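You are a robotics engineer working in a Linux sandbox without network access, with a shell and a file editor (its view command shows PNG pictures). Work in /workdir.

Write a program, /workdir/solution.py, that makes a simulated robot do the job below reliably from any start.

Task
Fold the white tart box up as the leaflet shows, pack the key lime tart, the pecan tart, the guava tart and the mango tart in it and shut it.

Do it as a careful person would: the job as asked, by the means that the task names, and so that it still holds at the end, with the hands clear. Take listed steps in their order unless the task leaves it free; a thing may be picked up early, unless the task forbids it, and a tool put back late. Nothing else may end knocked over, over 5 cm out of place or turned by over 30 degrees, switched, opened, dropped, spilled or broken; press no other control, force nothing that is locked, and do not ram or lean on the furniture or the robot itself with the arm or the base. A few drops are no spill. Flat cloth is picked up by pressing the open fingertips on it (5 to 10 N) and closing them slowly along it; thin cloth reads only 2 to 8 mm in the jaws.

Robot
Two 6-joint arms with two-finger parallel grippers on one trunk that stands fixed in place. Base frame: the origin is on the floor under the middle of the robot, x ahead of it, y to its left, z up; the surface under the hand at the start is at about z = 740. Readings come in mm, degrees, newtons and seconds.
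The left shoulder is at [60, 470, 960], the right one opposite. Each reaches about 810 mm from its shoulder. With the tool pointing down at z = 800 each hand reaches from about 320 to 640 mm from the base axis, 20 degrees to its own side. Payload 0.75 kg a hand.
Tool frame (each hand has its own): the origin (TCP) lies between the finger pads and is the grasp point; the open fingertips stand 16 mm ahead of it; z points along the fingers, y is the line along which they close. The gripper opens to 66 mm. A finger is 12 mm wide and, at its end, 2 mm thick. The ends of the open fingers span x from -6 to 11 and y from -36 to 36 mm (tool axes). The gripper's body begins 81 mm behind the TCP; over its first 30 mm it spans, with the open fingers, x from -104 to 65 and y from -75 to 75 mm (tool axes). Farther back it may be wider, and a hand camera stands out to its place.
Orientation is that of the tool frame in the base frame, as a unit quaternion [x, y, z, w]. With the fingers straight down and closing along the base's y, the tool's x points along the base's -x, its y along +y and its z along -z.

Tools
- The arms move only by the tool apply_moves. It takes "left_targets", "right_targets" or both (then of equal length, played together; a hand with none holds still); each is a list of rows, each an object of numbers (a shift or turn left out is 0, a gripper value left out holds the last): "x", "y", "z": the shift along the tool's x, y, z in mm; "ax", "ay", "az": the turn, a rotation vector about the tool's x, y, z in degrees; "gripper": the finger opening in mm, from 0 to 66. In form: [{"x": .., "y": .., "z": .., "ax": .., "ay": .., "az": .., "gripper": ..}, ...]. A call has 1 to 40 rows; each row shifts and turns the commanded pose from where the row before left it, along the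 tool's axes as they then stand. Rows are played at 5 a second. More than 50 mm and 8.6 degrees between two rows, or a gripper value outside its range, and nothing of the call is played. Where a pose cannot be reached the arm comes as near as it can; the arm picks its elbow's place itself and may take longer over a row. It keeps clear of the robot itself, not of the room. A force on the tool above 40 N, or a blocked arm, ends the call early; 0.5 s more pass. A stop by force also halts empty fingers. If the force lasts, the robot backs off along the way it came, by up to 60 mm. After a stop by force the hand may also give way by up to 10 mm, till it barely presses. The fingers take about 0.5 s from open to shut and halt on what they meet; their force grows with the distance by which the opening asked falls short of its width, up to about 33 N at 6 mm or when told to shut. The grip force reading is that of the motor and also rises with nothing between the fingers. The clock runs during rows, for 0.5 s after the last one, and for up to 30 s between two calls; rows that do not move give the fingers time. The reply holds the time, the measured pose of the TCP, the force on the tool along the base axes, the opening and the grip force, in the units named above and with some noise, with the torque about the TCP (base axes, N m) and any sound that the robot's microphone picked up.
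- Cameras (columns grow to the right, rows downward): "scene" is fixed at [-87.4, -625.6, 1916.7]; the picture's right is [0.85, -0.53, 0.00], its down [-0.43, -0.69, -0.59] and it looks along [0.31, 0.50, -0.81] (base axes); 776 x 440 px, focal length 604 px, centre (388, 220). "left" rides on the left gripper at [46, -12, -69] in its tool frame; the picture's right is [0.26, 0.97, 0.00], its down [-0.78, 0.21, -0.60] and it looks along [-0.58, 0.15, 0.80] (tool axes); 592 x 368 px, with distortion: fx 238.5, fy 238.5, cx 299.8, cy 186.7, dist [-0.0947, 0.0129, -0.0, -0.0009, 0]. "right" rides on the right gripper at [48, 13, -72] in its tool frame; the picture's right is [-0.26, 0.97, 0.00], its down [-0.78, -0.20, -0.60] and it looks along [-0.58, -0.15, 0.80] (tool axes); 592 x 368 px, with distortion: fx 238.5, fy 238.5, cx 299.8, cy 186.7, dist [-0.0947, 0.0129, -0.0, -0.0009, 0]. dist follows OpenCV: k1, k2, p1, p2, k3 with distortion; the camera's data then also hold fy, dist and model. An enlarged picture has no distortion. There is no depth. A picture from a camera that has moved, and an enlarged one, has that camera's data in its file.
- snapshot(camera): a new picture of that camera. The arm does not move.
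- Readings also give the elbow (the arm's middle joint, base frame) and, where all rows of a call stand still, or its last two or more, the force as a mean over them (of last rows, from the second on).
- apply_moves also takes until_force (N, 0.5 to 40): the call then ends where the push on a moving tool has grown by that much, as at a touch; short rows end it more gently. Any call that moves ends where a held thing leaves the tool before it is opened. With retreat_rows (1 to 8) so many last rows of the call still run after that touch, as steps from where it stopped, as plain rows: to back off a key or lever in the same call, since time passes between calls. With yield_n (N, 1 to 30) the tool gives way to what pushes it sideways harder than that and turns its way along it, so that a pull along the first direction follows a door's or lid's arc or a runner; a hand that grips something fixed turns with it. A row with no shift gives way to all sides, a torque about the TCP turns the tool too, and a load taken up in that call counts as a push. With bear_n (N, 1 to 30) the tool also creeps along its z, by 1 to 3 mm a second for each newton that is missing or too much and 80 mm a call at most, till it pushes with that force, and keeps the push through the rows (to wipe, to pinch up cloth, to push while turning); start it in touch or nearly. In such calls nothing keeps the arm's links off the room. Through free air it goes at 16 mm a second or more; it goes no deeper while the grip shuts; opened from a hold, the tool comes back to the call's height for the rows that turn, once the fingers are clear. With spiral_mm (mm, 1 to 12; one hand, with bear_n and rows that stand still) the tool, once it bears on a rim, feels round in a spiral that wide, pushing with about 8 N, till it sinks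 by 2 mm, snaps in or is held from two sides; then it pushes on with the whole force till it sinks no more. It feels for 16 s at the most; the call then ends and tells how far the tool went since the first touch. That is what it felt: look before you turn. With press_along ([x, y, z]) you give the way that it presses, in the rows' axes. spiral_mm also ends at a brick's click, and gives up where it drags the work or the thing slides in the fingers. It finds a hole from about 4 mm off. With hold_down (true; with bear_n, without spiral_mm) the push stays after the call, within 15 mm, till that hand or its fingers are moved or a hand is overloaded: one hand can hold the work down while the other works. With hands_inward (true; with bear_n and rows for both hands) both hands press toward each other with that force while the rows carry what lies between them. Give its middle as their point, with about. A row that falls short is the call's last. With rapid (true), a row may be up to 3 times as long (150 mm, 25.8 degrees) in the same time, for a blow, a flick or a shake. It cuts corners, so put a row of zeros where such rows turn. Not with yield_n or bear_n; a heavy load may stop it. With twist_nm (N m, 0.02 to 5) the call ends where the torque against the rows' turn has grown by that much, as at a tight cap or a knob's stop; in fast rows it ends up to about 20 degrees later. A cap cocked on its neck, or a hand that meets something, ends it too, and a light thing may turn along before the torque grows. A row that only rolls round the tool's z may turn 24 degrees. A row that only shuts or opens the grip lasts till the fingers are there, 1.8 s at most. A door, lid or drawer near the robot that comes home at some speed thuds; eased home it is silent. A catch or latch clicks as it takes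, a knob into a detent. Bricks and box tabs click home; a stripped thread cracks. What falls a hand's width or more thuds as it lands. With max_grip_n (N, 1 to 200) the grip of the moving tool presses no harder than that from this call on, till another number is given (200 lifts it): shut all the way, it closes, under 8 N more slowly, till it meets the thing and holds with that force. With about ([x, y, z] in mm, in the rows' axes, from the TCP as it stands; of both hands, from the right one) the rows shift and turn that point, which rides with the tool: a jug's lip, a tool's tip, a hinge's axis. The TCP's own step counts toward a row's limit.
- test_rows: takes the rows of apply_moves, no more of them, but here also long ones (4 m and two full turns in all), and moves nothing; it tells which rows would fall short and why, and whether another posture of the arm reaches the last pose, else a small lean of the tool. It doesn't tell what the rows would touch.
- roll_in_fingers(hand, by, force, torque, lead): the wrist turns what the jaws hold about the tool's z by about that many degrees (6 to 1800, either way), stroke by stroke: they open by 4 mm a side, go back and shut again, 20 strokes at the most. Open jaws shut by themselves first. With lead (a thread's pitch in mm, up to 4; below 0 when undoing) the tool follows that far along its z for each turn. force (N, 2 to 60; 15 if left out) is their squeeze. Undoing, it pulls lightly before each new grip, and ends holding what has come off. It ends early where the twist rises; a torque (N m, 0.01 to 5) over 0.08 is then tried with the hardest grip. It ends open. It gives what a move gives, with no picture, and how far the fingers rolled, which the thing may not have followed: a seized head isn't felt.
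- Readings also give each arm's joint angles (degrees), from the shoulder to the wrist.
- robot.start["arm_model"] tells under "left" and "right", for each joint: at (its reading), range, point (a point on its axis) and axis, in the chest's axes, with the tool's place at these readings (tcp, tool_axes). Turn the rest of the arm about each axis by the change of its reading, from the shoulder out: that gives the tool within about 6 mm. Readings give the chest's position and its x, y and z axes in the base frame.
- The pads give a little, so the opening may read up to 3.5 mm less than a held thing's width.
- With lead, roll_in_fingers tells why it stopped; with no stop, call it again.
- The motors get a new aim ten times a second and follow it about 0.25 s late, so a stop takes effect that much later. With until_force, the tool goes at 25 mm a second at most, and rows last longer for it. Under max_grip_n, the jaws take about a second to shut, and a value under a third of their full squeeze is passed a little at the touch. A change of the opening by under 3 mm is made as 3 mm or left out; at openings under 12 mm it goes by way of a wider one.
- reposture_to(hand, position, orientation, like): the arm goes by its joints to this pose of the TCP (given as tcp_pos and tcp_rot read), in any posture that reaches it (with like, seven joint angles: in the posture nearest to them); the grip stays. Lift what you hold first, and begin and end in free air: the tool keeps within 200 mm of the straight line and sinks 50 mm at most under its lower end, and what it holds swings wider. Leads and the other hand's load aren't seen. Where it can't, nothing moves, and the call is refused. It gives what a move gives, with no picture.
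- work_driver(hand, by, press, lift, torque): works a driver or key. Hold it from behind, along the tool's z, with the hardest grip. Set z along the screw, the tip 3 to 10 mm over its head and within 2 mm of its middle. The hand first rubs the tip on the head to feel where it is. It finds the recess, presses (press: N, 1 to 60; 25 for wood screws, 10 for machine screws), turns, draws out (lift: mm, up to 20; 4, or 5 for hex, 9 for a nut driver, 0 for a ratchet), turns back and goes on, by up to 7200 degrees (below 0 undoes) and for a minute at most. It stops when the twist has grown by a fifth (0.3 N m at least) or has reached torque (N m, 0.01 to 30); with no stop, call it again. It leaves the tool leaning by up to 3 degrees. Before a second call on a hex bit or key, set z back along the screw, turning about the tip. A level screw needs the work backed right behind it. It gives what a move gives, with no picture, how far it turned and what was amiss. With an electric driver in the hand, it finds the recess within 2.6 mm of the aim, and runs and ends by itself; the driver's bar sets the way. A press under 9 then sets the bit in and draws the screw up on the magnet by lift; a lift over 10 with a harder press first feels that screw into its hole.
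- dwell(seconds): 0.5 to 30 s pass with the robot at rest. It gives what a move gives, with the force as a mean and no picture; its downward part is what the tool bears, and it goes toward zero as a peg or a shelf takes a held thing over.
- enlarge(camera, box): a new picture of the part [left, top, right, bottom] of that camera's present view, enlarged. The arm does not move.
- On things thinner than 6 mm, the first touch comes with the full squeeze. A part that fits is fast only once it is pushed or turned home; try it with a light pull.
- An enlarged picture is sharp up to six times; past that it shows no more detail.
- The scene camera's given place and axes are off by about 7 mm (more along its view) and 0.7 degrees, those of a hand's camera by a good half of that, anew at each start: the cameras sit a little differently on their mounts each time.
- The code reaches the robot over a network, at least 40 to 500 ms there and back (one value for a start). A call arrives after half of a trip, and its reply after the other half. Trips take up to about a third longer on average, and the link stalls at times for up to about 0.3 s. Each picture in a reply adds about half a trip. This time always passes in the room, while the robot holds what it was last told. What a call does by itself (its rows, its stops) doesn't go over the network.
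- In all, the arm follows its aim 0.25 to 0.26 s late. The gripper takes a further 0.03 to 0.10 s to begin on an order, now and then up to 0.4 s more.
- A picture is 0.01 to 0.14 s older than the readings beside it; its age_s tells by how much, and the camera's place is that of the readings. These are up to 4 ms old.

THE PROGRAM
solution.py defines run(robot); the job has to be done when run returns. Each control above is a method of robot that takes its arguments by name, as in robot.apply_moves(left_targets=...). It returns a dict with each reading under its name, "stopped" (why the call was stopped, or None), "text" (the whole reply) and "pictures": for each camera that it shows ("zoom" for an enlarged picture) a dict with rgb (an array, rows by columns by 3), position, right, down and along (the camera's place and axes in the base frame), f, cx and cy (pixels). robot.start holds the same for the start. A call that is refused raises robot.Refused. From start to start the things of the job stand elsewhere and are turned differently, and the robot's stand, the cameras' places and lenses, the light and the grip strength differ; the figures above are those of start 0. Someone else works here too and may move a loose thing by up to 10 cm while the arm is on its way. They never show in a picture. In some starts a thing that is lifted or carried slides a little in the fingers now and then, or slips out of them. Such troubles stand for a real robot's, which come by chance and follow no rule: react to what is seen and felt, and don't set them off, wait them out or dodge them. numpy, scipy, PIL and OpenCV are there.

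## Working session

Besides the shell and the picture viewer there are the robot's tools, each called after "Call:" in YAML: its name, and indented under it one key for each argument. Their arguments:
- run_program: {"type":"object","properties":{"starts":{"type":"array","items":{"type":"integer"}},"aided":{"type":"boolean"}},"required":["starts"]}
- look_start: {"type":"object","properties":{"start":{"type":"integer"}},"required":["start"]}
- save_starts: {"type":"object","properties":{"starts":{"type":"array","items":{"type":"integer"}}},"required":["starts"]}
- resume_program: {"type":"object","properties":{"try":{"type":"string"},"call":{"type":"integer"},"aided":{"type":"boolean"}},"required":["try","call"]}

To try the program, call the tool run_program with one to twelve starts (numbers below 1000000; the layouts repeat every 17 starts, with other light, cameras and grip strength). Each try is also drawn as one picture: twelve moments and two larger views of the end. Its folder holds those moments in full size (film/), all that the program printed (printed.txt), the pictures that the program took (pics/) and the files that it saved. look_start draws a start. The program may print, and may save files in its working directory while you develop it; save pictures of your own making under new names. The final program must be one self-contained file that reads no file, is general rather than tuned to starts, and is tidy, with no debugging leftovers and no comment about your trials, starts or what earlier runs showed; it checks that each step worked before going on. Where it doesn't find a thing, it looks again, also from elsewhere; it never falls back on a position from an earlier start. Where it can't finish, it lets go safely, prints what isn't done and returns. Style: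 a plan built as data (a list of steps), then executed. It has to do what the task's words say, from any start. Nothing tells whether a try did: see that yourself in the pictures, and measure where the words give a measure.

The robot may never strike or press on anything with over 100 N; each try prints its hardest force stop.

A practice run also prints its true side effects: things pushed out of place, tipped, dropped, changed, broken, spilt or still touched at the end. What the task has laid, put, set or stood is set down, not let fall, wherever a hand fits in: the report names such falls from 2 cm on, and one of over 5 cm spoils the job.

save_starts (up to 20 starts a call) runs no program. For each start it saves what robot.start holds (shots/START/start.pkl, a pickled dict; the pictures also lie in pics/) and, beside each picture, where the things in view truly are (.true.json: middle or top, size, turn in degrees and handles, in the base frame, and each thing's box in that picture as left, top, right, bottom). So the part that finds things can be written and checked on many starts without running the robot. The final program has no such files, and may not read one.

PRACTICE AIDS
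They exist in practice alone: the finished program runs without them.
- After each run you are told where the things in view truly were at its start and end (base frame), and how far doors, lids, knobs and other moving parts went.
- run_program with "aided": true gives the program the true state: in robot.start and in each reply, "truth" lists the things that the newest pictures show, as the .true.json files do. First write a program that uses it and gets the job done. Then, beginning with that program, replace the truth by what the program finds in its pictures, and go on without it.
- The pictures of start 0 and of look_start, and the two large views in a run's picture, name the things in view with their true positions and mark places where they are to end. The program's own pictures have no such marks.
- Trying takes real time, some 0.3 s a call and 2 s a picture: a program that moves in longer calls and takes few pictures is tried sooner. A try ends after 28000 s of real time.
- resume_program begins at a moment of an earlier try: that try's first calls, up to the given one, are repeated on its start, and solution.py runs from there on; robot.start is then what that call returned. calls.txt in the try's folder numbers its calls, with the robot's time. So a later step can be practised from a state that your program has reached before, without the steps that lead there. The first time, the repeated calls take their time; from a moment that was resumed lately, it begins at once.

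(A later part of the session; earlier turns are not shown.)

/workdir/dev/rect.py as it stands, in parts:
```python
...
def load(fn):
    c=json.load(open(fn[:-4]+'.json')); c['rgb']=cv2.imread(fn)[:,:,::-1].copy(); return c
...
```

```bash
cd /workdir; sed -n 1,215p dev/steps.py
```

```text
def cs(a): return np.cos(np.radians(a)),np.sin(np.radians(a))
class Bx:
    def __init__(s,d): s.o,s.R=d.boxpose()
    def P(s,*p): return s.o+s.R@np.array(p,float)
    def V(s,*v): return s.R@np.array(v,float)
    def T(s,lean,y):
        a=np.hypot(*lean); return s.R@frame(np.r_[np.array(lean)/max(a,1e-9)*cs(a)[1],-cs(a)[0]],np.array(y,float))
def up(d,h,dz):
    p,R=d.arm[h].tip(d.arm[h].q); return (p+[0,0,dz],R)
def hold(d,h,x,y,R=None,force=20,above=90,w=66):
    b=Bx(d); R=R if R is not None else (b.T((0,35),(-1,0,0)) if h=='right' else b.T((0,-30),(1,0,0)))
    c=min([(-3,0,0),(9,0,0)],key=lambda c:(R@c)[2])
    d.go(**{h:[at(b.P(x,y,above),R,c,w),at(b.P(x,y,14),R,c)]},free=True,quiet=True)
    d.go(**{h:[at(b.P(x,y,3),R,c)]+[at(b.P(x,y,3),R,c,None,(0,0,-f)) for f in (force/2,force)]},step=5)
def side(d,s,y0=45,top=160,force=12):
    b=Bx(d); P=walk(d,'left',b,s*X,s*Y,s,144.2,s*y0)
    def arc(a,f=4):
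        c,n=cs(a); u=np.array([c,n]); N=np.array([n,-c]); ov=np.interp(a,(10,40,74),(6,7,13))
        p=[91.4,1.5]+1.5*N+(52.8*u-ov*np.array(cs(74)) if a<74 else (52.8-ov)*u)
        return P(p[0],max(p[1],0),25 if s>0 else np.interp(a,(40,110),(25,-15)),-6,16,-f*(N if a>74 else np.array(cs(-16))))
    d.go(left=[arc(a,f) for a,f in ((10,8),(15,7),(20,6),(30,5))],step=3); d.show(['left'])
    d.go(left=[arc(a) for a in range(40,91,10)],step=6)
    d.go(left=[arc(a) for a in (100,110,120,130,140)]+[arc(150,6),arc(top,force)],step=6)
    d.call('dwell',seconds=5); d.show(['left'])
    d.go(left=[arc(a,1) for a in (140,130,120,110)]+[P(x,z,25 if s>0 else -5,-6,16) for x,z in ((100,42),(112,50),(115,75))],step=8)
def ang(d,name): return d.T[name]['now']
def carry(d,h,s,to,yaw,y0=50):
    b=Bx(d); a=np.clip(ang(d,'right side' if s>0 else 'left side')+2,80,90); c,n=cs(a)
    R=b.T((-s*(90-a),0),(1,0,0)); P=lambda r:b.P(s*(91.4+r*c),y0,1.5+r*n)
    d.go(**{h:[(P(90),R,50),(P(32),R)]},free=True,quiet=True)
    d.go(**{h:[(None,None,0)]*4},quiet=True)
    Q=rot(Z,yaw)@b.R.T; p=np.r_[to,740]+Q@(P(32)-b.o)
    d.go(**{h:[(p,Q@R)]},step=12,spin=3)
    if type(d.robot).__name__=='Mock': d.boxpose=lambda:(np.r_[to,740.],rot(Z,yaw))
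    d.go(**{h:[(None,None,40)]*3+[(p-60*(Q@R)[:,2],None)]})
def ear(d,h,s,e,top=153,r=43,z=33,flip=1,lean=0,t0=-22):
    """e=+1 back ear, -1 front ear"""
    b=Bx(d); c,n=cs(89)
    u=np.array([s*c,0,n]); H=np.array([s*91.4,76.4 if e>0 else -80,1.5]); inward=np.array([-s*n,0,c])
    def pose(t,height=z,g=None):
        ct,st=cs(t); rad=e*Y*ct+inward*st
        R=frame(-u*cs(lean)[0]+rad*cs(lean)[1],np.cross(-u,flip*rad))
        return (b.P(*(H+u*height+rad*r))-3*flip*b.R@rad,b.R@R,g)
    swing(d,h,*pose(t0,75)[:2]); d.go(**{h:[pose(t0,72,56),pose(t0)]},free=True,spin=7)
    d.go(**{h:[pose(t0,z,0)]*4},quiet=True,max_grip_n=15)
    d.go(**{h:[pose(t) for t in np.linspace(t0,top,28)[1:]]},spin=7)
    d.call('dwell',seconds=4); d.show([h])
    d.go(**{h:[pose(t) for t in np.linspace(top,90,11)[1:]]},spin=7)
    d.go(**{h:[pose(90,z,20)]*3+[pose(90,75)]})

def swing(d,h,tip,R,q6=None):
    """to a pose by joint interpolation, so that the wrist's roll goes the way that stays in range"""
    a=d.arm[h]; q=a.joints(np.array(tip,float),R,np.r_[a.q[:5],0])
    n=int(max(np.abs(q-a.q).max()/6,np.linalg.norm(a.tip(q)[0]-a.tip(a.q)[0])/25))+1
    d.go(**{h:[a.tip(a.q+(q-a.q)*k/n) for k in range(1,n+1)]},step=45,spin=8,quiet=True)
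def walk(d,h,b,n,t,sg,e,along):
    """get a fingertip under the flat edge at distance e along n"""
    n,t=np.array(n,float),np.array(t,float); C=np.array([(-3,33*sg,0),(9,33*sg,0.)])
    def P(x,z,roll,yaw,scoop,F=None,g=None):
        R=rot(np.cross(t,n),yaw)@rot(np.cross(Z,n),scoop)@rot(np.cross(Z,t),roll)@frame(-Z,sg*n); c=C@R.T
        return (b.P(*(n*(x-(c@n).min())+t*(along-(c@t).mean())+Z*(z-c[:,2].min()))),b.R@R,g,None if F is None else b.V(*(n*F[0]+Z*F[1])))
    go=lambda w,**kw: d.go(**{h:w},**kw)
    swing(d,h,*P(e+10,75,-2,10,5)[:2])
    go([P(e+10,60,-2,10,5,None,66),P(e+10,10,-2,10,5)],free=True,quiet=True)
    go([P(e+8,0,-2,10,5),P(e+8,0,-2,10,5,(0,-3)),P(e,0,-2,10,5,(0,-3))]+[P(e,0,-2,10,5,(-f,-3)) for f in (4,8,11)],step=3)
    go([P(e,0,25,10,5,(-11,-3))],spin=3)
    go([P(e-.5,0,25,y,k,(-11,-3)) for y,k in ((2,8),(-3,12),(-6,16))],spin=3)
    return P
def F_(b,y,z,lean,w,finger=0,F=None):
    return at(b.P(0,y,z),b.T((0,lean),(0,1,0)),(3,finger*w/2,0),w,F if F is None else b.V(0,*F))
def pin(d,y,lean,force):
    b=Bx(d); R=b.T((0,-lean),(0,1,0)); P=lambda z,F=None:(b.P(3,y,z+1),R,0,F)
    p=d.arm['left'].tip(d.arm['left'].q)[0]
    if p[2]<760: d.go(left=[(p+[0,0,5],None),(p+[0,0,45],None)],quiet=True)
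    else: swing(d,'left',*P(80)[:2])
    d.go(left=[P(45),P(12)],free=True,quiet=True)
    d.go(left=[P(3),P(3,(0,0,-force))],step=5)
def pt(fw,T,r,out=0):
    c,n=cs(fw); C,N=cs(fw+T); return -83.2-53*c-r*C-out*N, 1.5+53*n+r*N-out*C
def precrease(d):
    pin(d,25,28,16)
    b=Bx(d); P=walk(d,'right',b,-Y,X,-1,192.7,0)
    d.go(right=[P(191,0,25,-6,28,(-4,-2)),P(188,0,20,-6,40,(-2,-1))],spin=3)
    d.go(right=[P(183,2,10,0,42),P(179,4,0,0,42)],step=4)
    pin(d,-112,38,18); b=Bx(d)
    d.go(right=[F_(b,*pt(0,T,44,2),42,w,-1) for T,w in ((25,66),(40,60),(55,50))],step=6)
    d.go(right=[F_(b,*pt(0,T,44,2),42,w,-1) for T,w in ((70,35),(88,22))],step=6)
    d.call('dwell',seconds=2); d.show()
    d.go(right=[F_(b,*pt(0,T,44,2),42,w,-1) for T,w in ((70,30),(50,30),(35,30))]+[F_(b,-205,25,42,30,-1),F_(b,-205,25,42,0)],step=8)
def precrease2(d):
    pin(d,25,28,22); b=Bx(d)
    d.go(right=[F_(b,*pt(0,T,42,4),42,0) for T in (35,50,65,80,95,110)],step=6)
    d.go(right=[F_(b,*pt(0,T,42,4),l,0) for T,l in ((125,35),(140,28),(150,22),(160,18))],step=6)
    d.call('dwell',seconds=4); d.show()
    d.go(right=[F_(b,*pt(0,T,42,4),l,0) for T,l in ((140,25),(120,30),(100,30),(80,30))]+[F_(b,-160,45,30,0)],step=8)
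def pinchlift(d):
    b=Bx(d)
    d.go(right=[F_(b,-160,75,15,0),F_(b,-138,75,3,50),F_(b,-138,36,3,50)],free=True)
    d.go(right=[F_(b,-138,36,3,0)]*4,max_grip_n=200)
    arc=lambda f,w=0:F_(b,-138+53*(1-cs(f)[0]),36+53*cs(f)[1],3,w)
    d.go(right=[arc(f) for f in (10,20,30,40,50)],step=6)
    d.call('dwell',seconds=2)
    d.go(right=[arc(40),arc(30),arc(30,30),arc(30,66),arc(30,66)],step=6)
def roll(d):
    b=Bx(d); d.mute=('back',)
    def over(p,r=33,F=None):
        c,n=cs(p); y=-81+r*n-2*c; z=54.5+r*c+2*n; lean=np.interp(p,(65,90,120,150,180),(36,28,18,10,6))
        return F_(b,y,z,lean,min(66,(y+86)/cs(lean)[0]),1,F or (5+max(0,-c)*2,-4*n))
    def arc(a,r=38,lean=42): c,n=cs(a); return F_(b,-83.2-r*c-1.5*n,1.5+r*n-1.5*c,lean,66,-1,(4*n,4*c))
    d.go(right=[F_(b,-155,14,42,66,-1),F_(b,-150,7,42,66,-1)],free=True)
    d.go(right=[arc(a) for a in (15,30,45,60)],step=6)
    d.go(right=[arc(a) for a in (70,80,88)],step=6); d.settle('right')
    for ps in ((65,75),(85,95),(105,115),(125,135)): d.go(right=[over(p) for p in ps],step=5,spin=3)
    d.call('snapshot',camera='right')
    d.go(left=[up(d,'left',15),(b.P(0,60,110),None)],quiet=True)
    for ps in ((145,155),(165,172),(178,)): d.go(right=[over(p,F=(0,0)) for p in ps],step=5,spin=3)
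    d.go(right=[(None,None,0)]*5,max_grip_n=200); d.relax('right')
    d.go(right=[(None,None,60)]*4)
    d.go(right=[up(d,'right',70)])
def front_lift(d):
    b=Bx(d); P=walk(d,'right',b,-Y,X,-1,192.7,0)
    d.go(right=[P(191,0,25,-6,28,(-4,-2)),P(188,0,20,-6,40,(-2,-1))],spin=3)
    d.go(right=[P(178,1,10,0,42),P(168,8,0,0,42)],step=4)
    def arc(a,r=80): c,n=cs(a); return P(83.2+r*c+2*n,r*n,0,0,42)
    d.go(right=[arc(a) for a in range(15,96,10)],step=8)
    d.call('dwell',seconds=2); d.show(['right'])
    d.go(right=[arc(a) for a in (85,70,55,45)]+[P(200,60,0,0,42)],step=12)
def roll2(d):
    b=Bx(d); d.mute=('back',)
    def over(p,r=36,F=None):
        c,n=cs(p); y=-83.2+6.9*min(p/110,1)+r*n-2*c; z=54.5+r*c+2*n; lean=np.interp(p,(0,45,90,120,150,180),(42,35,30,20,12,6))
        Ly=np.interp(p,(45,90),(-105,-86)); return F_(b,y,z,lean,min(66,(y-Ly)/cs(lean)[0]),1,F or (4*max(c,0.5),-3*n))
    def arc(a,r=88): c,n=cs(a); return F_(b,-83.2-r*c-2*n,r*n,42,66,1)
    d.go(right=[F_(b,-175,75,42,66,1),F_(b,-165,62,42,66,1)],free=True,quiet=True)
    d.go(right=[arc(a) for a in (50,60,70,80)]+[over(0)],step=8)
    for ps in ((15,30,45),(60,75,90),(100,110,120),(130,140)): d.go(right=[over(p) for p in ps],step=5,spin=3)
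    d.call('snapshot',camera='right')
    d.go(left=[up(d,'left',15),(b.P(0,60,110),None)])
    for ps in ((150,160),(170,178)): d.go(right=[over(p,F=(0,-3)) for p in ps],step=5,spin=3)
    d.go(right=[(None,None,0,(0,0,-3))]*5,max_grip_n=15)
    d.go(right=[(None,None,30)]*3)
    d.go(right=[up(d,'right',70)])
def walktest(d,h,n,t,sg,e,along,name,N,down,spin,err,top=25,yaw=10):
    b=Bx(d); e+=err
    n,t=np.array(n,float),np.array(t,float); C=np.array([(-3,33*sg,0),(9,33*sg,0.)])
    def P(x,z,roll,yaw,scoop,F=None,g=None):
        R=rot(np.cross(t,n),yaw)@rot(np.cross(Z,n),scoop)@rot(np.cross(Z,t),roll)@frame(-Z,sg*n); c=C@R.T
        return (b.P(*(n*(x-(c@n).min())+t*(along-(c@t).mean())+Z*(z-c[:,2].min()))),b.R@R,g,None if F is None else b.V(*(n*F[0]+Z*F[1])))
    go=lambda w,**kw: d.go(**{h:w},**kw); A=lambda:d.T[name]['now']; E=lambda:(d.arm[h].tip(d.arm[h].q_read)[0]-d.arm[h].tip(d.arm[h].q)[0])@np.c_[b.V(*n),Z]
    go([P(e+10,25,-2,yaw,5,None,66),P(e+10,10,-2,yaw,5)],free=True)
    go([P(e+8,0,-2,yaw,5),P(e+8,0,-2,yaw,5,(0,-down)),P(e,0,-2,yaw,5,(0,-down))]+[P(e,0,-2,yaw,5,(-f,-down)) for f in (N/3,N*2/3,N)],step=3); e0=E()
    go([P(e,0,top,yaw,5,(-N,-down))],spin=spin); a1=A()
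    go([P(e-.5,0,top,y,k,(-N,-down)) for y,k in ((2,8),(-3,12),(-6,16))],spin=3); a2=A(); e2=E()
    go([P(e-.5,4,top,-6,16,(-5,1))],step=2); a3=A()
    print(f'N={N} down={down} spin={spin} err={err} top={top} yaw={yaw}: {a1} {a2} {a3}',e0,e2,E(),b.o[:2],d.arm[h].q)
    go([P(e-.5,1,top,-6,16),P(e+10,3,top,-6,16),P(e+10,8,top,-6,16)],step=6)
def tip_hold(d,h,x,y,R,force,above=50):
    b=Bx(d); P=lambda z,F=None:at(b.P(x,y,z),R,(3,0,0),0,F)
    p=d.arm[h].tip(d.arm[h].q)[0]
    if p[2]<760: d.go(**{h:[(p+[0,0,5],None),(p+[0,0,above-15],None)]},quiet=True)
    else: swing(d,h,*P(above+20)[:2])
    d.go(**{h:[P(above-15),P(12)]},free=True,quiet=True)
    d.go(**{h:[P(3),P(3,(0,0,-force))]},step=5)
def latch(d):
    b=Bx(d); d.mute=('back',)
    def W(y,z,lean,w=None): return F_(b,y,z,lean,(y+86)/cs(lean)[0],1,(0,-3))[:2]+((y+86)/cs(lean)[0] if w is None else w,b.V(0,0,-3))
    d.go(right=[W(-53,21,10),W(-57,15,7),W(-61,12,4),W(-66,11,2,10),W(-70,11,2,0)]+[W(-70,11,2,0)]*5,step=4,spin=3,max_grip_n=200)
    d.go(right=[W(-73,11,2,0)]*5)
    d.call('snapshot',camera='right')
    d.go(right=[W(-73,11,2,60)]*4)
    d.go(right=[up(d,'right',70)])
def roll3(d):
    b=Bx(d); d.mute=('back',)
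    def over(p,r=36,F=None):
        c,n=cs(p); y=-83.2+6.9*min(p/110,1)+r*n-2*c; z=54.5+r*c+2*n; lean=np.interp(p,(0,45,90,120,150,180),(42,35,30,20,12,6))
        Ly=np.interp(p,(45,90),(-105,-86)); return F_(b,y,z,lean,min(66,(y-Ly)/cs(lean)[0]),1,F or (4*max(c,0.5),-3*n))
    def arc(a,r=88): c,n=cs(a); return F_(b,-83.2-r*c-2*n,r*n,42,66,1)
    d.go(right=[F_(b,-175,75,42,66,1),F_(b,-165,62,42,66,1)],free=True,quiet=True)
    d.go(right=[arc(a) for a in (50,60,70,80)]+[over(0)],step=8)
    d.go(right=[over(p) for p in (15,30,45,60,75,90,100,110)],step=5,spin=3)
    W=lambda y,z,lean,w,F:F_(b,y,z,lean,w,1,F)
    d.go(right=[over(p) for p in (120,130,140)]+[W(-53,21,9,33,(-2,-3)),W(-57,15,4,32,(-5,-3)),W(-60,12,0,32,(-8,0))],step=4,spin=3)
    d.go(right=[W(-66,12,-2,32,(-11,1)),W(-74,12,-3,32,(-11,1))],step=3)
    d.go(right=[W(-74,12,-3,32,(-16,1))]*3,step=3)
    d.go(right=[W(-74,12,-3,32,(0,0)),W(-65,12,-3,32,(0,0))],step=3)
    d.go(right=[up(d,'right',70)])
def latch(d,dy=-70,L=-10,down=7):
    b=Bx(d); d.mute=('back',)
    def W(y,z,lean,w,s=0,F=(0,-3)): return F_(b,y+s,z,lean,w,1,F)
    d.go(right=[W(-53,21,10,33),W(-56,16,6,30,dy/3),W(-57,13,0,30,dy*2/3),W(-57,12,L,35,dy)],step=8,spin=3,max_grip_n=200)
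    d.go(right=[W(-57,12,L,35,dy,(0,-down))])
    p,R=d.arm['right'].tip(d.arm['right'].q); p=p+b.V(0,-8,0)
    d.go(right=[(p,R,0,(0,0,-down))]*8)
    d.call('snapshot',camera='right')
    d.go(right=[(p,R,40,(0,0,0))]*4)
    d.go(right=[up(d,'right',70)])
def rimpress(d,forces=(8,14,19)):
    b=Bx(d); P=lambda z,w,F=None,L=0:F_(b,-79.5,z,L,w,0,F)
    d.go(right=[P(78,0)]*3+[P(66,0)],free=True,quiet=True)
    d.go(right=[P(57,0)],step=4,quiet=True)
    for f in forces: d.go(right=[P(57,0,(0,-f))]*2)
    d.go(right=[P(57,0),P(78,0)],step=8)
def grab_front(d,down=8):
    b=Bx(d); P=lambda z,w,F=None,L=0:F_(b,-80,z,L,w,0,F)
    d.go(right=[P(78,40)]*3+[P(32,40)],free=True,quiet=True)
    d.go(right=[P(32,0)]*5+[P(32,0,(0,-down))],max_grip_n=200)
def backwall(d,tilt=12):
    b=Bx(d); d.mute=(); p,R=d.arm['right'].tip(d.arm['right'].q); piv=b.P(0,-84.7,0)
    def T(a,f=3): Q=rot(b.V(1,0,0),a); return (piv+Q@(p-piv),Q@R,None,(0,0,-f))
    def arc(a,r=232,lean=45): c,n=cs(a); return at(b.P(0,79.8+r*c+2*n,1.5+r*n-2*c),b.T((0,-lean),(0,1,0)),(3,0,0),0)
    swing(d,'left',b.P(0,365,60),arc(0)[1])
    d.go(right=[T(tilt)],spin=3)
    d.go(left=[(b.P(0,350,15),None,0),arc(3)],free=True)
    d.go(left=[arc(10),arc(20),arc(25)],right=[T(0,10)],step=10,spin=1.5)
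```

```bash
cd /workdir; sed -n 216,412p dev/steps.py; cat dev/mock.py
```

```text
    d.go(left=[arc(a,r) for a,r in ((35,228),(45,222),(55,210),(65,195),(75,180),(85,170),(91,165))],step=10)
    d.call('dwell',seconds=4); d.show()
    d.go(left=[arc(a,r) for a,r in ((80,175),(65,195),(55,210),(45,225),(40,240),(38,270))],step=12)
def click(d):
    b=Bx(d); P=lambda z,w,F=None,L=0:F_(b,-79.5,z,L,w,0,F)
    d.go(right=[P(75,36),P(34,36)],free=True,quiet=True)
    d.go(right=[P(34,0)]*6,max_grip_n=10,quiet=True)
    d.go(right=[P(34,0,(0,-8))]*2+[P(24,0,(0,-12)),P(14,0,(0,-12))],step=3)
    d.go(right=[P(14,0,(0,0))]*2+[P(14,30)]*3+[P(80,30)],quiet=True)
def rimpress(d,forces=(8,14,18)):
    b=Bx(d); R=b.T((0,0),(-1,0,0)); P=lambda z,F=None:at(b.P(0,-78,z),R,(3,0,0),66,F)
    swing(d,'right',*P(85)[:2])
    d.go(right=[P(80),P(66)],free=True,quiet=True)
    d.go(right=[P(57)],step=4,quiet=True)
    for f in forces: d.go(right=[P(57,(0,0,-f))]*2)
    d.go(right=[P(57),P(85)],step=8)
def grab_front(d,down=8):
    b=Bx(d); P=lambda z,w,F=None,L=0:F_(b,-80,z,L,w,0,F)
    swing(d,'right',*P(85,40)[:2])
    d.go(right=[P(78,40)]*2+[P(32,40)],free=True,quiet=True)
    d.go(right=[P(32,0)]*5+[P(32,0,(0,-down))],max_grip_n=200)
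def backwall(d,tilt=12):
    b=Bx(d); d.mute=('ear','side'); p,R=d.arm['right'].tip(d.arm['right'].q); piv=b.P(0,-84.7,0)
    def T(a,f=3): Q=rot(b.V(1,0,0),a); return (piv+Q@(p-piv),Q@R,None,(0,0,-f))
    def arc(a,r=232,lean=45,f=0): c,n=cs(a); return at(b.P(0,79.8+r*c+2*n,1.5+r*n-2*c),b.T((0,-lean),(0,1,0)),(3,0,0),0,b.V(0,-f*n,f*c))
    swing(d,'left',b.P(0,365,60),arc(0)[1])
    d.go(right=[T(tilt)],spin=3)
    d.go(left=[(b.P(0,350,15),None,0),arc(3)],free=True)
    d.go(left=[arc(10),arc(20),arc(25)],right=[T(0,10)],step=10,spin=1.5)
    d.go(left=[arc(a,r) for a,r in ((35,220),(45,200),(55,165),(65,120),(75,80),(85,55))]+[arc(90,48,45,6)],step=10)
    d.call('dwell',seconds=4); d.show()
    d.go(left=[arc(a,r) for a,r in ((80,60),(65,110),(55,165),(45,200),(35,240),(30,270))],step=12)
class Lid:
    def __init__(s,d):
        b=Bx(d); t=d.T['lid']; q=b.R.T@(np.array(t['pivot'])-b.o); s.a=np.degrees(np.arctan2(q[2]-1.5,q[1]-79.8)); s.b=t['now']; s.box=b
        if type(d.robot).__name__=='Mock': s.a,s.b=45,4
        s.set(s.a,s.b); print('lid',s.a,s.b)
    def set(s,a,be):
        b=s.box; c,n=cs(a); s.O=b.P(0,79.8+53.1*c,1.5+53.1*n); c,n=cs(a+be); s.u=b.V(0,c,n); s.n=b.V(0,-n,c); s.x=b.V(1,0,0)
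def wing_twist(d,s,top=110):
    L=Lid(d); e=s*L.x
    def pose(t,y=247,g=None):
        c,n=cs(t); r=e*c+L.n*n
        return at(L.O+86.8*e+(y-132.9)*L.u+30*r,frame(-L.u,np.cross(-L.u,r)),(3,0,0),g)
    swing(d,'left',*pose(0,310)[:2]); d.go(left=[pose(0,300,60),pose(0)],free=True)
    d.go(left=[pose(0,247,0)]*4,max_grip_n=200)
    d.go(left=[pose(t) for t in np.linspace(0,top,18)[1:]],spin=7)
    d.call('dwell',seconds=2); d.show(['left'])
    d.go(left=[pose(t) for t in np.linspace(top,65,8)[1:]]+[pose(65,247,24)]*3+[pose(65,300,24),pose(65,345,24)],spin=7)
def wing_squeeze(d,s,top=158,t0=50):
    L=Lid(d); e=s*L.x
    def pose(t,y=246,r=27,h=6.):
        half=(180-t)/2; c,n=cs(t+half); mid=e*c+L.n*n; c,n=cs(half)
        w=2*((r*c+h)*n/c+1.5/c)
        return at(L.O+86.8*e+(y-132.9)*L.u+r*c*mid,frame(-L.u,np.cross(-L.u,s*mid)),(3,0,0),min(w,66))
    swing(d,'left',*pose(t0,350)[:2]); d.go(left=[pose(t0,345),pose(t0)],free=True)
    d.go(left=[pose(t) for t in np.arange(t0+10,top-5,10)]+[pose(top)]*3,spin=7)
    d.call('dwell',seconds=4); d.show(['left'])
    d.go(left=[pose(t) for t in (140,120,100,80,70)]+[pose(70,345)],spin=7)
def wing_squeeze(d,s,top=158,t0=60):
    L=Lid(d); e=s*L.x
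    def pose(t,y=246,back=0,r=27,h=6.):
        half=(180-t)/2; c,n=cs(t+half); mid=e*c+L.n*n; c,n=cs(half)
        m=min(r*c,(33-1.5/c)*c/n-h); w=2*((m+h)*n/c+1.5/c)
        return at(L.O+86.8*e+(y-132.9)*L.u+(m-back)*mid,frame(-L.u,np.cross(-L.u,s*mid)),(3,0,0),min(w,66))
    swing(d,'left',*pose(t0,350,10)[:2]); d.go(left=[pose(t0,345,10),pose(t0,246,10)],free=True)
    d.go(left=[pose(t) for t in np.arange(t0,top-5,10)]+[pose(top)]*3,spin=7,step=6)
    d.call('dwell',seconds=4); d.show(['left'])
    d.go(left=[pose(t) for t in (140,120,100,80,70)]+[pose(70,246,5),pose(70,345,5)],spin=7)
def backwall(d,tilt=30):
    b=Bx(d); d.mute=('ear','side','front','inner','top'); p,R=d.arm['right'].tip(d.arm['right'].q); piv=b.P(0,-84.7,0)
    def T(a,f=3): Q=rot(b.V(1,0,0),a); return (piv+Q@(p-piv),Q@R,None,(0,0,-f))
    def arc(a,r,lean,t=0,f=0):
        c,n=cs(a); Q=rot(b.V(1,0,0),t); return at(piv+Q@(b.P(0,79.8+r*c+4*n,1.5+r*n-4*c)-piv),b.T((0,-lean),(0,1,0)),(3,0,0),0,b.V(0,-f*n,f*c))
    d.go(right=[T(tilt)],spin=3)
    swing(d,'left',*arc(-9,265,80,tilt)[:2])
    d.go(left=[arc(-9,265,80,tilt),arc(-7,182,80,tilt)],free=True)
    for k in range(3):
        ks=np.linspace(k,k+1,6)[1:]/3
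        d.go(left=[arc(-5+40*v,182+6*v,80-5*v,tilt*(1-v)) for v in ks],right=[T(tilt*(1-v),3+7*v) for v in ks],step=40,spin=8)
    for a,r,l in ((50,189,70),(65,190,65),(80,191,60),(90,192,55),(100,192,50),(106,192,50)): d.go(left=[arc(a,r,l)],step=10)
    d.call('dwell',seconds=4); d.show()
    d.go(left=[arc(a,r,l) for a,r,l in ((80,191,60),(65,195,65),(50,200,70),(40,210,70),(36,275,70))],step=15)
def wing_squeeze(d,s,top=158,t0=55,lam=20,ahead=8):
    d.zoom(Bx(d).P(0,100,60),260); L=Lid(d); L.set(L.a+ahead,L.b); e=s*L.x
    def pose(t,y=246,back=0,r=33):
        half=(180-t)/2; c,n=cs(t+half); mid=e*c+L.n*n; c,n=cs(half)
        m=min(r*c,(33-1.5/c)*c/n); w=2*(m*n/c+1.5/c)
        R=frame(-L.u*cs(lam)[0]+mid*cs(lam)[1],np.cross(-L.u,s*mid))
        return at(L.O+86.8*e+(y-132.9)*L.u+(m-back)*mid,R,(-3 if s>0 else 9,0,0) if False else ((9 if s>0 else -3),0,0),min(w,66))
    swing(d,'left',*pose(t0,350,70)[:2]); d.go(left=[pose(t0,345,70),pose(t0,246,70)],free=True,quiet=True)
    d.go(left=[pose(t0)],step=10)
    for ts in ((65,75,85,95),(105,115,125,135),(145,top,top,top)): d.go(left=[pose(t) for t in ts],spin=7,step=6)
    d.call('dwell',seconds=4); d.show(['left'])
    d.go(left=[pose(t) for t in (140,120,100,80,70)]+[pose(70,246,50),pose(70,345,50)],spin=7)
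def grip(d,h,w,n=4,**kw):
    r=d.call('apply_moves',**{h+'_targets':[{'gripper':float(w)}]*n},**kw)
    if r['stopped']: print('STOP in grip',r['stopped'])
    return r
def wing_squeeze(d,s,last=13,t0=55,lam=20,ahead=8):
    d.zoom(Bx(d).P(0,100,60),260); L=Lid(d); L.set(L.a+ahead,L.b); e=s*L.x
    def pose(t,y=246,back=0,r=33,w=None,f=0):
        half=(180-t)/2; c,n=cs(t+half); mid=e*c+L.n*n; c,n=cs(half)
        m=min(r*c,(33-1.5/c)*c/n); w=w or 2*(m*n/c+1.5/c)
        R=frame(-L.u*cs(lam)[0]+mid*cs(lam)[1],np.cross(-L.u,s*mid))
        return at(L.O+86.8*e+(y-132.9)*L.u+(m-back)*mid,R,((9 if s>0 else -3),0,0),min(w,66),-f*e)
    swing(d,'left',*pose(t0,350,70)[:2]); d.go(left=[pose(t0,345,70),pose(t0,246,70)],free=True,quiet=True)
    d.go(left=[pose(t0)],step=10)
    d.go(left=[pose(t,f=f) for t,f in ((65,1),(80,2),(95,3),(110,4))]+[pose(t,w=38,f=4) for t in (125,140,158)],spin=7,step=6)
    grip(d,'left',last,20); d.show(['left'])
    grip(d,'left',60)
    d.go(left=[pose(t,w=66) for t in (140,120,100)]+[pose(100,345,10,w=66)],spin=7)
def wing_squeeze(d,s,last=13,lam=20,ahead=8):
    d.zoom(Bx(d).P(0,100,60),260); L=Lid(d); L.set(L.a+ahead,L.b); e=s*L.x
    def pose(w,phi,ra=27,y=246,back=0,f=0):
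        c,n=cs(phi); line=e*c+L.n*n; mid=L.n*c-e*n
        R=frame(-L.u*cs(lam)[0]+mid*cs(lam)[1],np.cross(-L.u,s*mid))
        return at(L.O+(86.8-ra)*e-1.5*L.n+(y-132.9)*L.u+line*w/2-back*mid,R,((9 if s>0 else -3),0,0),w,-f*e)
    swing(d,'left',*pose(66,27,27,350,70)[:2]); d.go(left=[pose(66,27,27,345,70),pose(66,27,27,246,70)],free=True,quiet=True)
    d.go(left=[pose(66,27),pose(48,27),pose(48,27)],step=10)
    d.go(left=[pose(44,38,f=2),pose(36,50,f=4),pose(29,62,f=4),pose(26,78,31,f=4)],spin=4,step=4)
    grip(d,'left',last,3); d.show(['left']); grip(d,'left',last,22); d.show(['left'])
    grip(d,'left',60)
    d.go(left=[pose(66,60,20),pose(66,60,20,345)],spin=7,free=True)
def chain(angles,lengths,out=0):
    y,z,a=79.8,1.5,0
    for t,l in zip(angles,lengths): a+=t; c,n=cs(a); y+=l*c; z+=l*n
    return y+out*n,z-out*c,a
def flap_twist(d,top=98,low=30):
    L=Lid(d); b=L.box
    def pose(a,g,r=27,w=None):
        y,z,t=chain((a,L.b,g),(53.1,153.1,r)); c,n=cs(t)
        return at(b.P(0,y,z),b.R@frame((0,-c,-n),(0,n,-c)),(3,0,0),w)
    swing(d,'left',*pose(L.a,0,90)[:2]); d.go(left=[pose(L.a,0,80,66),pose(L.a,0)],free=True)
    grip(d,'left',0,max_grip_n=200)
    d.go(left=[pose(L.a+(low-L.a)*k,top*k) for k in np.linspace(0,1,16)[1:]],spin=7)
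    d.call('dwell',seconds=2); d.show(['left'])
    d.go(left=[pose(low+(L.a-low)*k,top+(55-top)*k) for k in np.linspace(0,1,8)[1:]],spin=7)
    grip(d,'left',50); d.go(left=[pose(L.a,55,90)])
def rim_hold(d,force=15):
    b=Bx(d); R=b.T((0,50),(0,1,0)); P=lambda z,F=None:at(b.P(0,-79,z),R,(3,-2,0),0,F)
    d.go(right=[up(d,'right',75)],quiet=True)
    swing(d,'right',*P(90)[:2]); d.go(right=[P(80),P(65)],free=True,quiet=True)
    d.go(right=[P(56),P(56,(0,0,-force))],step=4)
def shut1(d):
    L=Lid(d); b=L.box
    def pose(a,be,l,lean,out=4):
        y,z,t=chain((a,be),(53.1,l),out); return at(b.P(0,y,z),b.T((0,-lean),(0,1,0)),(3,0,0),0)
    swing(d,'left',*pose(L.a-12,L.b,240,75)[:2]); d.go(left=[pose(L.a-12,L.b,230,75),pose(L.a-12,L.b,110,75)],free=True)
    for ws in (((L.a,L.b+3,110,75),(60,14,112,70),(75,16,113,65),(90,18,115,55)),((90,30,117,45),(90,42,119,38)),((90,54,121,30),(90,65,123,25))):
        d.go(left=[pose(*w) for w in ws],step=10)
    d.call('dwell',seconds=3); d.show()
def shut2(d):
    b=Bx(d)
    def F(de,g,r=28,lean=45,out=3,f=None):
        y,z,t=chain((88,92-de,g),(53.1,153.1,r),out); return at(b.P(0,y,z),b.T((0,lean),(0,1,0)),(3,0,0),0,f)
    d.go(right=[(b.P(0,-82,62),None),(b.P(0,-140,75),None),(b.P(0,-140,130),None),F(25,57,out=20)],free=True)
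    d.go(right=[F(25,57),F(23,68)],step=4)
    R=b.T((0,-45),(0,1,0)); B=lambda y,z,f=None:at(b.P(0,y,z),R,(3,0,0),0,f)
    d.go(left=[up(d,'left',25),B(125,100),B(105,42)],free=True)
    d.go(left=[B(85,42)],step=5)
    for ws in (((24,80),(24,92)),((23,103),(21,110)),((17,110),(13,107))): d.go(right=[F(*w,lean=55,f=b.V(0,4,0)) for w in ws],left=[B(85,42,b.V(0,-4,0))],step=4)
    d.zoom(b.P(0,0,40),200)
    d.go(right=[F(13,95,lean=55),F(13,95,lean=55,out=25)],left=[B(85,42)],step=5)
    d.zoom(b.P(0,0,40),200); d.show()
    T=lambda z,f=None:at(b.P(0,-62,z),b.T((0,15),(0,1,0)),(3,0,0),0,f)
    d.go(right=[(b.P(0,-100,115),None),T(110),T(90)],free=True)
    d.go(right=[T(57),T(57,(0,0,-8))],step=5); d.call('dwell',seconds=4); d.show()
    d.go(right=[T(57),T(130)],left=[B(85,42),B(130,70)],step=8)
    d.call('dwell',seconds=10); d.show()
    d.zoom(b.P(0,0,40),200); d.show()
def shut1(d):
    L=Lid(d); b=L.box
    def pose(a,be,l,lean,out=4):
        y,z,t=chain((a,be),(53.1,l),out); return at(b.P(0,y,z),b.T((0,-lean),(0,1,0)),(3,0,0),0)
    swing(d,'left',*pose(L.a-12,L.b,240,75)[:2]); d.go(left=[pose(L.a-12,L.b,230,75),pose(L.a-12,L.b,85,75)],free=True,quiet=True)
    for ws in (((L.a,L.b+3,85,75),(60,12,87,70),(75,14,88,65),(90,18,90,55),(90,30,92,50),(90,42,94,45)),((90,54,95,42),(90,65,96,40))):
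        d.go(left=[pose(*w) for w in ws],step=10)
    d.call('dwell',seconds=3)
def shut2(d):
    b=Bx(d)
    def F(de,g,w,lean,r=26,out=2,f=None):
        y,z,t=chain((89,91-de,g),(53.1,153.1,r),out); return at(b.P(0,y,z),b.T((0,lean),(0,1,0)),(3,-w/2,0),w,f)
    d.go(right=[(b.P(0,-82,62),None),(b.P(0,-140,75),None),(b.P(0,-140,135),b.T((0,35),(0,1,0)),50),F(25,57,50,25,out=22)],free=True,quiet=True)
    d.go(right=[F(25,57,50,25),F(23,66,45,25)],step=4)
    R=b.T((0,-45),(0,1,0)); B=lambda y,z,f=None:at(b.P(0,y,z),R,(3,0,0),0,f)
    d.go(left=[up(d,'left',25),B(115,100),B(100,42)],free=True)
    d.go(left=[B(85,42)],step=5,quiet=True)
    for ws in (((23,80,41,27),(23,92,38,29)),((23,103,35,31),(21,110,35,32)),((17,110,35,34),(13,107,35,35))): d.go(right=[F(*w,f=b.V(0,4,0)) for w in ws],left=[B(85,42,b.V(0,-3,0))],step=4)
    d.zoom(b.P(0,0,40),200)
    def T(de,w,lean,f=None,out=2):
        y,z,t=chain((89,91-de),(53.1,128),out); return at(b.P(0,y,z),b.T((0,lean),(0,1,0)),(3,w/2,0),w,f)
    d.go(right=[T(12,45,22),T(11,60,8),T(10,66,0)],left=[B(85,42)],step=5)
    d.go(right=[T(0,66,0),T(0,66,0,(0,0,-8))],step=4); d.call('dwell',seconds=4); d.show()
    d.go(right=[T(0,66,0),T(0,66,0,None,70)],left=[B(85,42),B(130,70)],step=8)
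    d.call('dwell',seconds=10); d.show()
    d.zoom(b.P(0,0,40),200); d.show()
import sys,pickle,json,os,re,runpy,glob
import numpy as np
os.makedirs('/tmp/mock',exist_ok=True); os.chdir('/tmp/mock')
src=open('/workdir/solution.py').read()
G=runpy.run_path('/workdir/solution.py')
m=re.search(r'rig\(robot,(\d+)(?:,\((\S+),(\d+)\))?\)',src.split('def run')[-1]); st=int(m.group(1))
class Mock:
    class Refused(Exception): pass
    def __init__(s):
        s.start=pickle.load(open(f'/workdir/shots/{st}/start.pkl','rb')); T={}
        for c in ('scene','left','right'):
            for t in json.load(open(f'/workdir/shots/{st}/pics/000_{c}.true.json'))['things']: T[t['name']]=t
        s.start['truth']=list(T.values()); s.arm={h:G['Arm'](h,s.start) for h in G['SIDES']}; s.t=0
        if m.group(2):
            a,T=pickle.loads(pickle.load(open(glob.glob(f'/workdir/runs/{eval(m.group(2))}_*/states.pkl')[0],'rb'))[int(m.group(3))])
            for h in s.arm: s.arm[h].__dict__.update(a[h])
            s.start=s.reply()
    def reply(s):
        r=dict(stopped=None,text='',time=round(s.t,1),pictures={})
        for h,a in s.arm.items():
            p,R=G['forward'](h,a.q); r[h+'_tcp_pos']=p; r[h+'_tcp_rot']=G['Rotation'].from_matrix(R).as_quat(); r[h+'_joint angles']=np.insert(a.q,2,0); r[h+'_width']=a.grip; r[h+'_force']=[0,0,0]; r[h+'_moment']=[0,0,0]
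        return r
    def apply_moves(s,left_targets=None,right_targets=None,**kw):
        for h,rows in (('left',left_targets),('right',right_targets)):
            a=s.arm[h]
            for r in rows or []:
                d=np.array([r.get(k,0) for k in 'xyz']); v=np.array([r.get(k,0) for k in('ax','ay','az')])
                assert np.linalg.norm(d)<=50 and np.linalg.norm(v)<=8.6,(h,d,v)
                a.aim=(a.aim[0]+a.aim[1]@d,a.aim[1]@G['turn'](v)); a.grip=r.get('gripper',a.grip)
                c=G['inverse'](h,*a.aim,a.q); assert c is not None,(h,'aim out of reach',a.aim[0])
                a.q=np.clip(a.q,c-G['lead'](h,c,np.ones(6)),c-G['lead'](h,c,-np.ones(6)))
        s.t+=0.2*len(left_targets or right_targets)+0.8
        return s.reply()
    def __getattr__(s,n): return lambda **kw: s.reply()
import io,contextlib
b=io.StringIO(); R=Mock()
with contextlib.redirect_stdout(b if len(sys.argv)<2 else sys.stdout): G['run'](R)
print('\n'.join(l for l in b.getvalue().split('\n') if l.startswith('WARN')))
print('mock ok',round(R.t),'s')
```

View /workdir/start0/pics/000_scene.png

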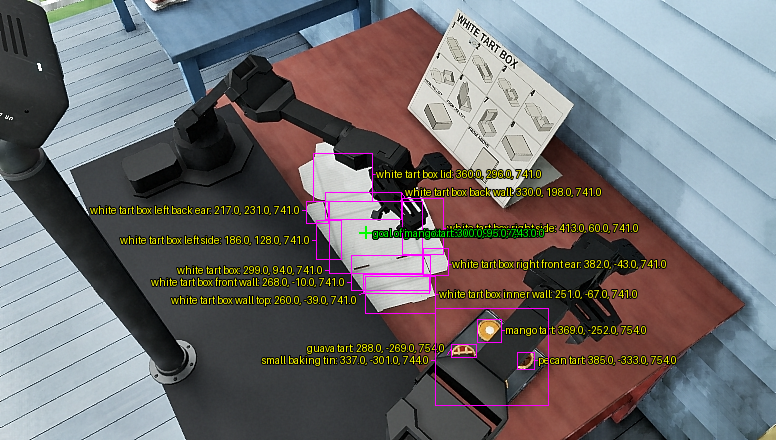

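```bash
cd /workdir; ls runs | tail -8; cat runs/057_start13/printed.txt | tail -20; cat dev/cal4.py dev/rect.py; python3 -c "
import json
for t in json.load(open('shots/13/pics/000_scene.true.json'))['things']:
    if 'box' not in t['name']: print(t)
"
```

```text
050_start13
051_start13
052_start13
053_start13
054_start13
055_start13
056_start13
057_start13
lid 39.90074044302755 7.3
#197 t=526.8 L [  6.3  21.4 126.3] e=[ 3.2  1.4 -0.9] F=[-5.   7.2  1.5] w=0.0 | box 339,35,2 5 t1 al=91 bw=90.5 llw=93.4 lid=39.2 rlw=93.6 lf=54.2
#198 t=528.5 L [ 5.4 -4.3 99.4] e=[2.3 1.1 0.6] F=[-4.7  8.2  2.7] w=0.0 | box 339,35,1 5 t0 al=91 bw=90.5 llw=93.4 lid=62.5 rlw=93.6 lf=54.1
#201 t=538.7 R [  6.8 -61.4 109.6] e=[ 0.7 -0.2  2. ] F=[1.  0.  3.9] w=44.7 | box 336,36,0 5 t0 al=90 bw=90.1 llw=93.4 lid=66.0 rlw=93.6 lf=58.9
#202 t=541.4 L [ 7.2 99.5 41.4] e=[ 1.5  0.6 -0.6] F=[-4.8  4.4  4.1] w=0.0 | box 336,36,0 5 t0 al=90 bw=90.3 llw=93.4 lid=66.1 rlw=93.6 lf=58.9
#204 t=544.5 L [ 6.1 82.6 41.9] e=[ 0.3 -2.  -0.1] F=[-6.   6.3  2.7] w=0.0 R [  6.6 -52.1 103.5] e=[-0.3  3.1  3.5] F=[ 1.1 -0.9  4.5] w=37.9 | box 336,35,0 5 t0 al=89 bw=89.2 llw=93.4 lid=65.2 rlw=93.6 lf=90.2
#205 t=546.0 L [ 6.4 83.1 42. ] e=[ 0.7 -2.2 -0. ] F=[-5.6  7.1  3.1] w=0.0 R [  6.4 -47.1  95.9] e=[0.  2.4 3.2] F=[ 2.5 -1.2  4. ] w=35.3 | box 336,35,0 5 t0 al=89 bw=89.0 llw=93.4 lid=67.5 rlw=93.5 lf=106.5
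#206 t=548.2 L [ 6.8 82.3 42.3] e=[ 1.2 -2.8  0.3] F=[-3.   4.8  2.9] w=0.0 R [  7.  -50.5  77.1] e=[-0.   3.7  4.1] F=[ 1.8 -0.9  3.5] w=35.7 | box 336,34,0 5 t0 al=90 bw=89.2 llw=93.4 lid=75.2 rlw=93.5 lf=107.9
#208 t=551.4 L [ 6.6 94.7 41.9] e=[ 0.9 -2.7 -0.1] F=[-2.8  2.3  1.9] w=0.0 R [  5.3 -62.5  81.1] e=[-0.9  2.9  2.3] F=[-5.5 -7.2  1.6] w=65.8 | box 337,23,0 5 t0 al=86 bw=86.5 llw=93.2 lid=80.2 rlw=93.4 lf=92.9
#209 t=553.8 R [  5.7 -69.3  49.4] e=[-1.1 -2.3 -7.1] F=[-0.4  0.1  8. ] w=65.8 | box 337,22,0 5 t0 al=88 bw=87.8 lid=94.7 rlw=93.1 lf=85.1
#210 t=558.7 L [ 7.2 94.9 41.9] e=[ 1.6 -3.2 -0.1] F=[-1.9  1.6  2.2] w=0.0 R [  5.7 -69.1  49.3] e=[-1.1 -2.2 -7.3] F=[-0.9 -0.2  9.4] w=65.7 | box 337,22,0 5 t0 al=88 bw=87.8 lid=94.7 rlw=93.1 lf=85.1
#211 t=562.0 L [  6.6 141.3  70.9] e=[ 1.2 -1.9  0.9] F=[ 4.3 -4.3 -5.6] w=0.0 R [  8.2 -67.  124.1] e=[ 1.2  0.2 -0.5] F=[-0.5 -0.8 -4.4] w=65.7 | box 337,22,1 5 t0 al=88 bw=87.8 lid=94.7 rlw=93.1 lf=85.1
#212 t=573.0 L [  5.5 142.3  71.6] e=[ 0.1 -0.9  1.6] F=[ 3.3 -3.  -4.5] w=0.0 R [  9.8 -65.5 128.9] e=[2.7 1.8 4.3] F=[ 0.4  1.  -3.1] w=65.7 | box 337,22,1 5 t0 al=88 bw=87.8 lid=94.7 rlw=93.1 lf=85.1
#213 t=None L [  5.5 142.3  71.6] e=[ 0.1 -0.9  1.6] F=[ 3.3 -3.  -4.5] w=0.0 R [  9.8 -65.5 128.9] e=[2.7 1.8 4.3] F=[ 0.4  1.  -3.1] w=65.7 | box 337,22,1 5 t0 al=88 bw=87.8 lid=94.7 rlw=93.1 lf=85.1
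import sys; sys.path.insert(0,'dev')
from cal import *
D=pickle.load(open('/tmp/cal.pkl','rb')); OUT={}
for f in sorted({d[0] for d in D}):
  log=pickle.load(open(f,'rb')); o,Rb=truepose(log[-1][3]); st=f.split('start')[1].split('/')[0]; s=pickle.load(open(f'shots/{st}/start.pkl','rb'))
  for h in SIDES:
    A=np.vstack([np.c_[a['R_read'],np.eye(3)] for hh,a,pic,T in log if hh==h]); b=np.concatenate([pic['position']-a['p_read'] for hh,a,pic,T in log if hh==h])
    m=np.linalg.lstsq(A,b,rcond=None)[0]; print(st,h,'mount',m,'rms',(A@m-b).std().round(2))
    v=View(s['pictures'][h]); R=Rotation.from_quat(s[h+'_tcp_rot']).as_matrix(); mp,mR=np.array([48,13*(1 if h=='right' else -1),-73.]),R.T@v.R
    L=[]
    for (hh,a,pic,T),d in zip(log,[d for d in D if d[0]==f]):
        if hh!=h or d[4]<70 or d[5]>0.5: continue
        v=View(pic); x=d[3]; p0,R0=v.p.copy(),v.R.copy(); Dm=turn(x[3:]); v.p=a['p_read']+x[:3]+Dm@(p0-a['p_read']); v.R=Dm@R0
        q=inverse(h,a['p_read'],R0@mR.T,a['q_read'])
        P=(RIM_POINT[RIM_OPEN]+[0,0,3])@Rb.T+o; N=RIM_NORMAL[RIM_OPEN]@Rb.T
        good,uv,n=edges(v,P,N,2); r=((v.project(P)-uv)*n).sum(1); good&=np.abs(r)<0.7
        L.append(((q,weight_torque(h,q),a['way']),v,p0,R0,P[good][::2],uv[good][::2],n[good][::2],v.p.copy(),v.R.copy()))
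    qm=np.mean([l[0][0] for l in L],0)
    def model(x,a):
        q,g,way=a; u=(q-qm)/57.3; p1,R1=forward(h,q+x[:6]+x[6:12]*u+x[12:18]*u*u)
        p,R=forward(h,q)
        return p1+x[18:21]+x[27]*(p-p1)+x[28:37].reshape(3,3)@(p-o)/100,R1
    def cam(x,l):
        p1,R1=model(x,l[0]); return p1+R1@(mp+x[21:24]),R1@turn(x[24:27])@mR
    e=1e-4
    for name,sig in (('offs',np.r_[[3]*6,[e]*12,[20]*3,[5]*3,[.5]*3,e,[e]*9]),('partial',np.r_[[3]*6,[e]*12,[20]*3,[5]*3,[.5]*3,1,[e]*9]),('gain',np.r_[[3]*6,[1]*6,[e]*6,[20]*3,[5]*3,[.5]*3,e,[e]*9]),('quad',np.r_[[3]*6,[1]*12,[20]*3,[5]*3,[.5]*3,e,[e]*9]),('affine',np.r_[[3]*6,[e]*12,[20]*3,[5]*3,[.5]*3,1,[1]*9])):
        def res(z):
            x=z*sig; out=[z*0.3]
            for l in L:
                v=l[1]; v.p,v.R=cam(x,l); out.append(((v.project(l[4])-l[5])*l[6]).sum(1))
            return np.concatenate(out)
        r=least_squares(res,np.zeros(37),max_nfev=15); x=r.x*sig
        tipe=[]
        for l in L:
            p,R=cam(x,l); tip=model(x,l[0])[0]; tipe.append(l[7]+l[8]@R.T@(tip-p)-tip)
        print('  ',name,'px',r.fun.std().round(2),'tip rms',np.sqrt(np.mean(np.square(tipe),0)),'cam',x[21:24],x[27].round(2), x[6:12] if name=='gain' else '')
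import sys,json; sys.path.insert(0,'dev')
from lib0 import *
import cv2
def load(fn):
    c=json.load(open(fn[:-4]+'.json')); c['rgb']=cv2.imread(fn)[:,:,::-1].copy(); return c
def proj(c,P):
    d=np.asarray(P,float)-c['position']; z=d@np.array(c['along']); x=d@np.array(c['right'])/z; y=d@np.array(c['down'])/z
    if 'dist' in c:
        k1,k2,p1,p2,k3=c['dist']; r=x*x+y*y; k=1+k1*r+k2*r*r+k3*r**3
        x,y=x*k+2*p1*x*y+p2*(r+2*x*x),y*k+p1*(r+2*y*y)+2*p2*x*y
    return np.stack([c['cx']+c['f']*x,c['cy']+c.get('fy',c['f'])*y],-1)
if __name__=='__main__':
    S=3; R=rz(np.radians(-7.3)); o=np.array([410,73.5,743])
    v,u=np.mgrid[170:-170:-1/S,-230:360:1/S]
    P=np.stack([v,u,0*u],-1)@R.T+o
    out=np.zeros(u.shape+(3,),np.uint8)
    for n in (2,3,4,5):
        c=load(f'runs/004_start13/pics/00{n}_zoom.png'); uv=(proj(c,P)-0.5).astype(np.float32)
        im=cv2.remap(c['rgb'],uv[...,0],uv[...,1],cv2.INTER_CUBIC); h,w=c['rgb'].shape[:2]
        ok=(uv[...,0]>2)&(uv[...,0]<w-3)&(uv[...,1]>2)&(uv[...,1]<h-3); out[ok]=im[ok]
    np.save('/tmp/rect.npy',out)
    for y in range(-200,360,50):
        X=int((y+230)*S); cv2.line(out,(X,0),(X,20),(255,255,0)); cv2.putText(out,str(y),(X+2,32),0,0.5,(255,255,0))
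    for x in range(-150,170,50):
        Y=int((170-x)*S); cv2.line(out,(0,Y),(20,Y),(255,255,0)); cv2.putText(out,str(x),(22,Y+5),0,0.5,(255,255,0))
    cv2.imwrite('/tmp/a.png',out[:,:,::-1])
{'name': 'key lime tart', 'centre': [544.0, -239.0, 754.0], 'size': [51.0, 50.0, 20.0], 'yaw': 113.0, 'tilt': 0, 'foot_top_z': [744.0, 764.0], 'box': [537, 290, 572, 318]}
{'name': 'pecan tart', 'centre': [511.0, -164.0, 754.0], 'size': [51.0, 50.0, 20.0], 'yaw': 138.0, 'tilt': 0, 'foot_top_z': [744.0, 764.0], 'box': [482, 283, 516, 311]}
{'name': 'guava tart', 'centre': [469.0, -272.0, 754.0], 'size': [51.0, 50.0, 20.0], 'yaw': 163.0, 'tilt': 0, 'foot_top_z': [744.0, 764.0], 'box': [536, 325, 575, 357]}
{'name': 'mango tart', 'centre': [436.0, -196.0, 754.0], 'size': [51.0, 50.0, 20.0], 'yaw': -172.0, 'tilt': 0, 'foot_top_z': [744.0, 764.0], 'box': [477, 317, 514, 348]}
{'name': 'small baking tin', 'centre': [490.0, -218.0, 744.0], 'size': [170.0, 170.0, 8.0], 'yaw': 113.0, 'tilt': 0, 'foot_top_z': [740.0, 748.0], 'box': [461, 280, 589, 375]}
```

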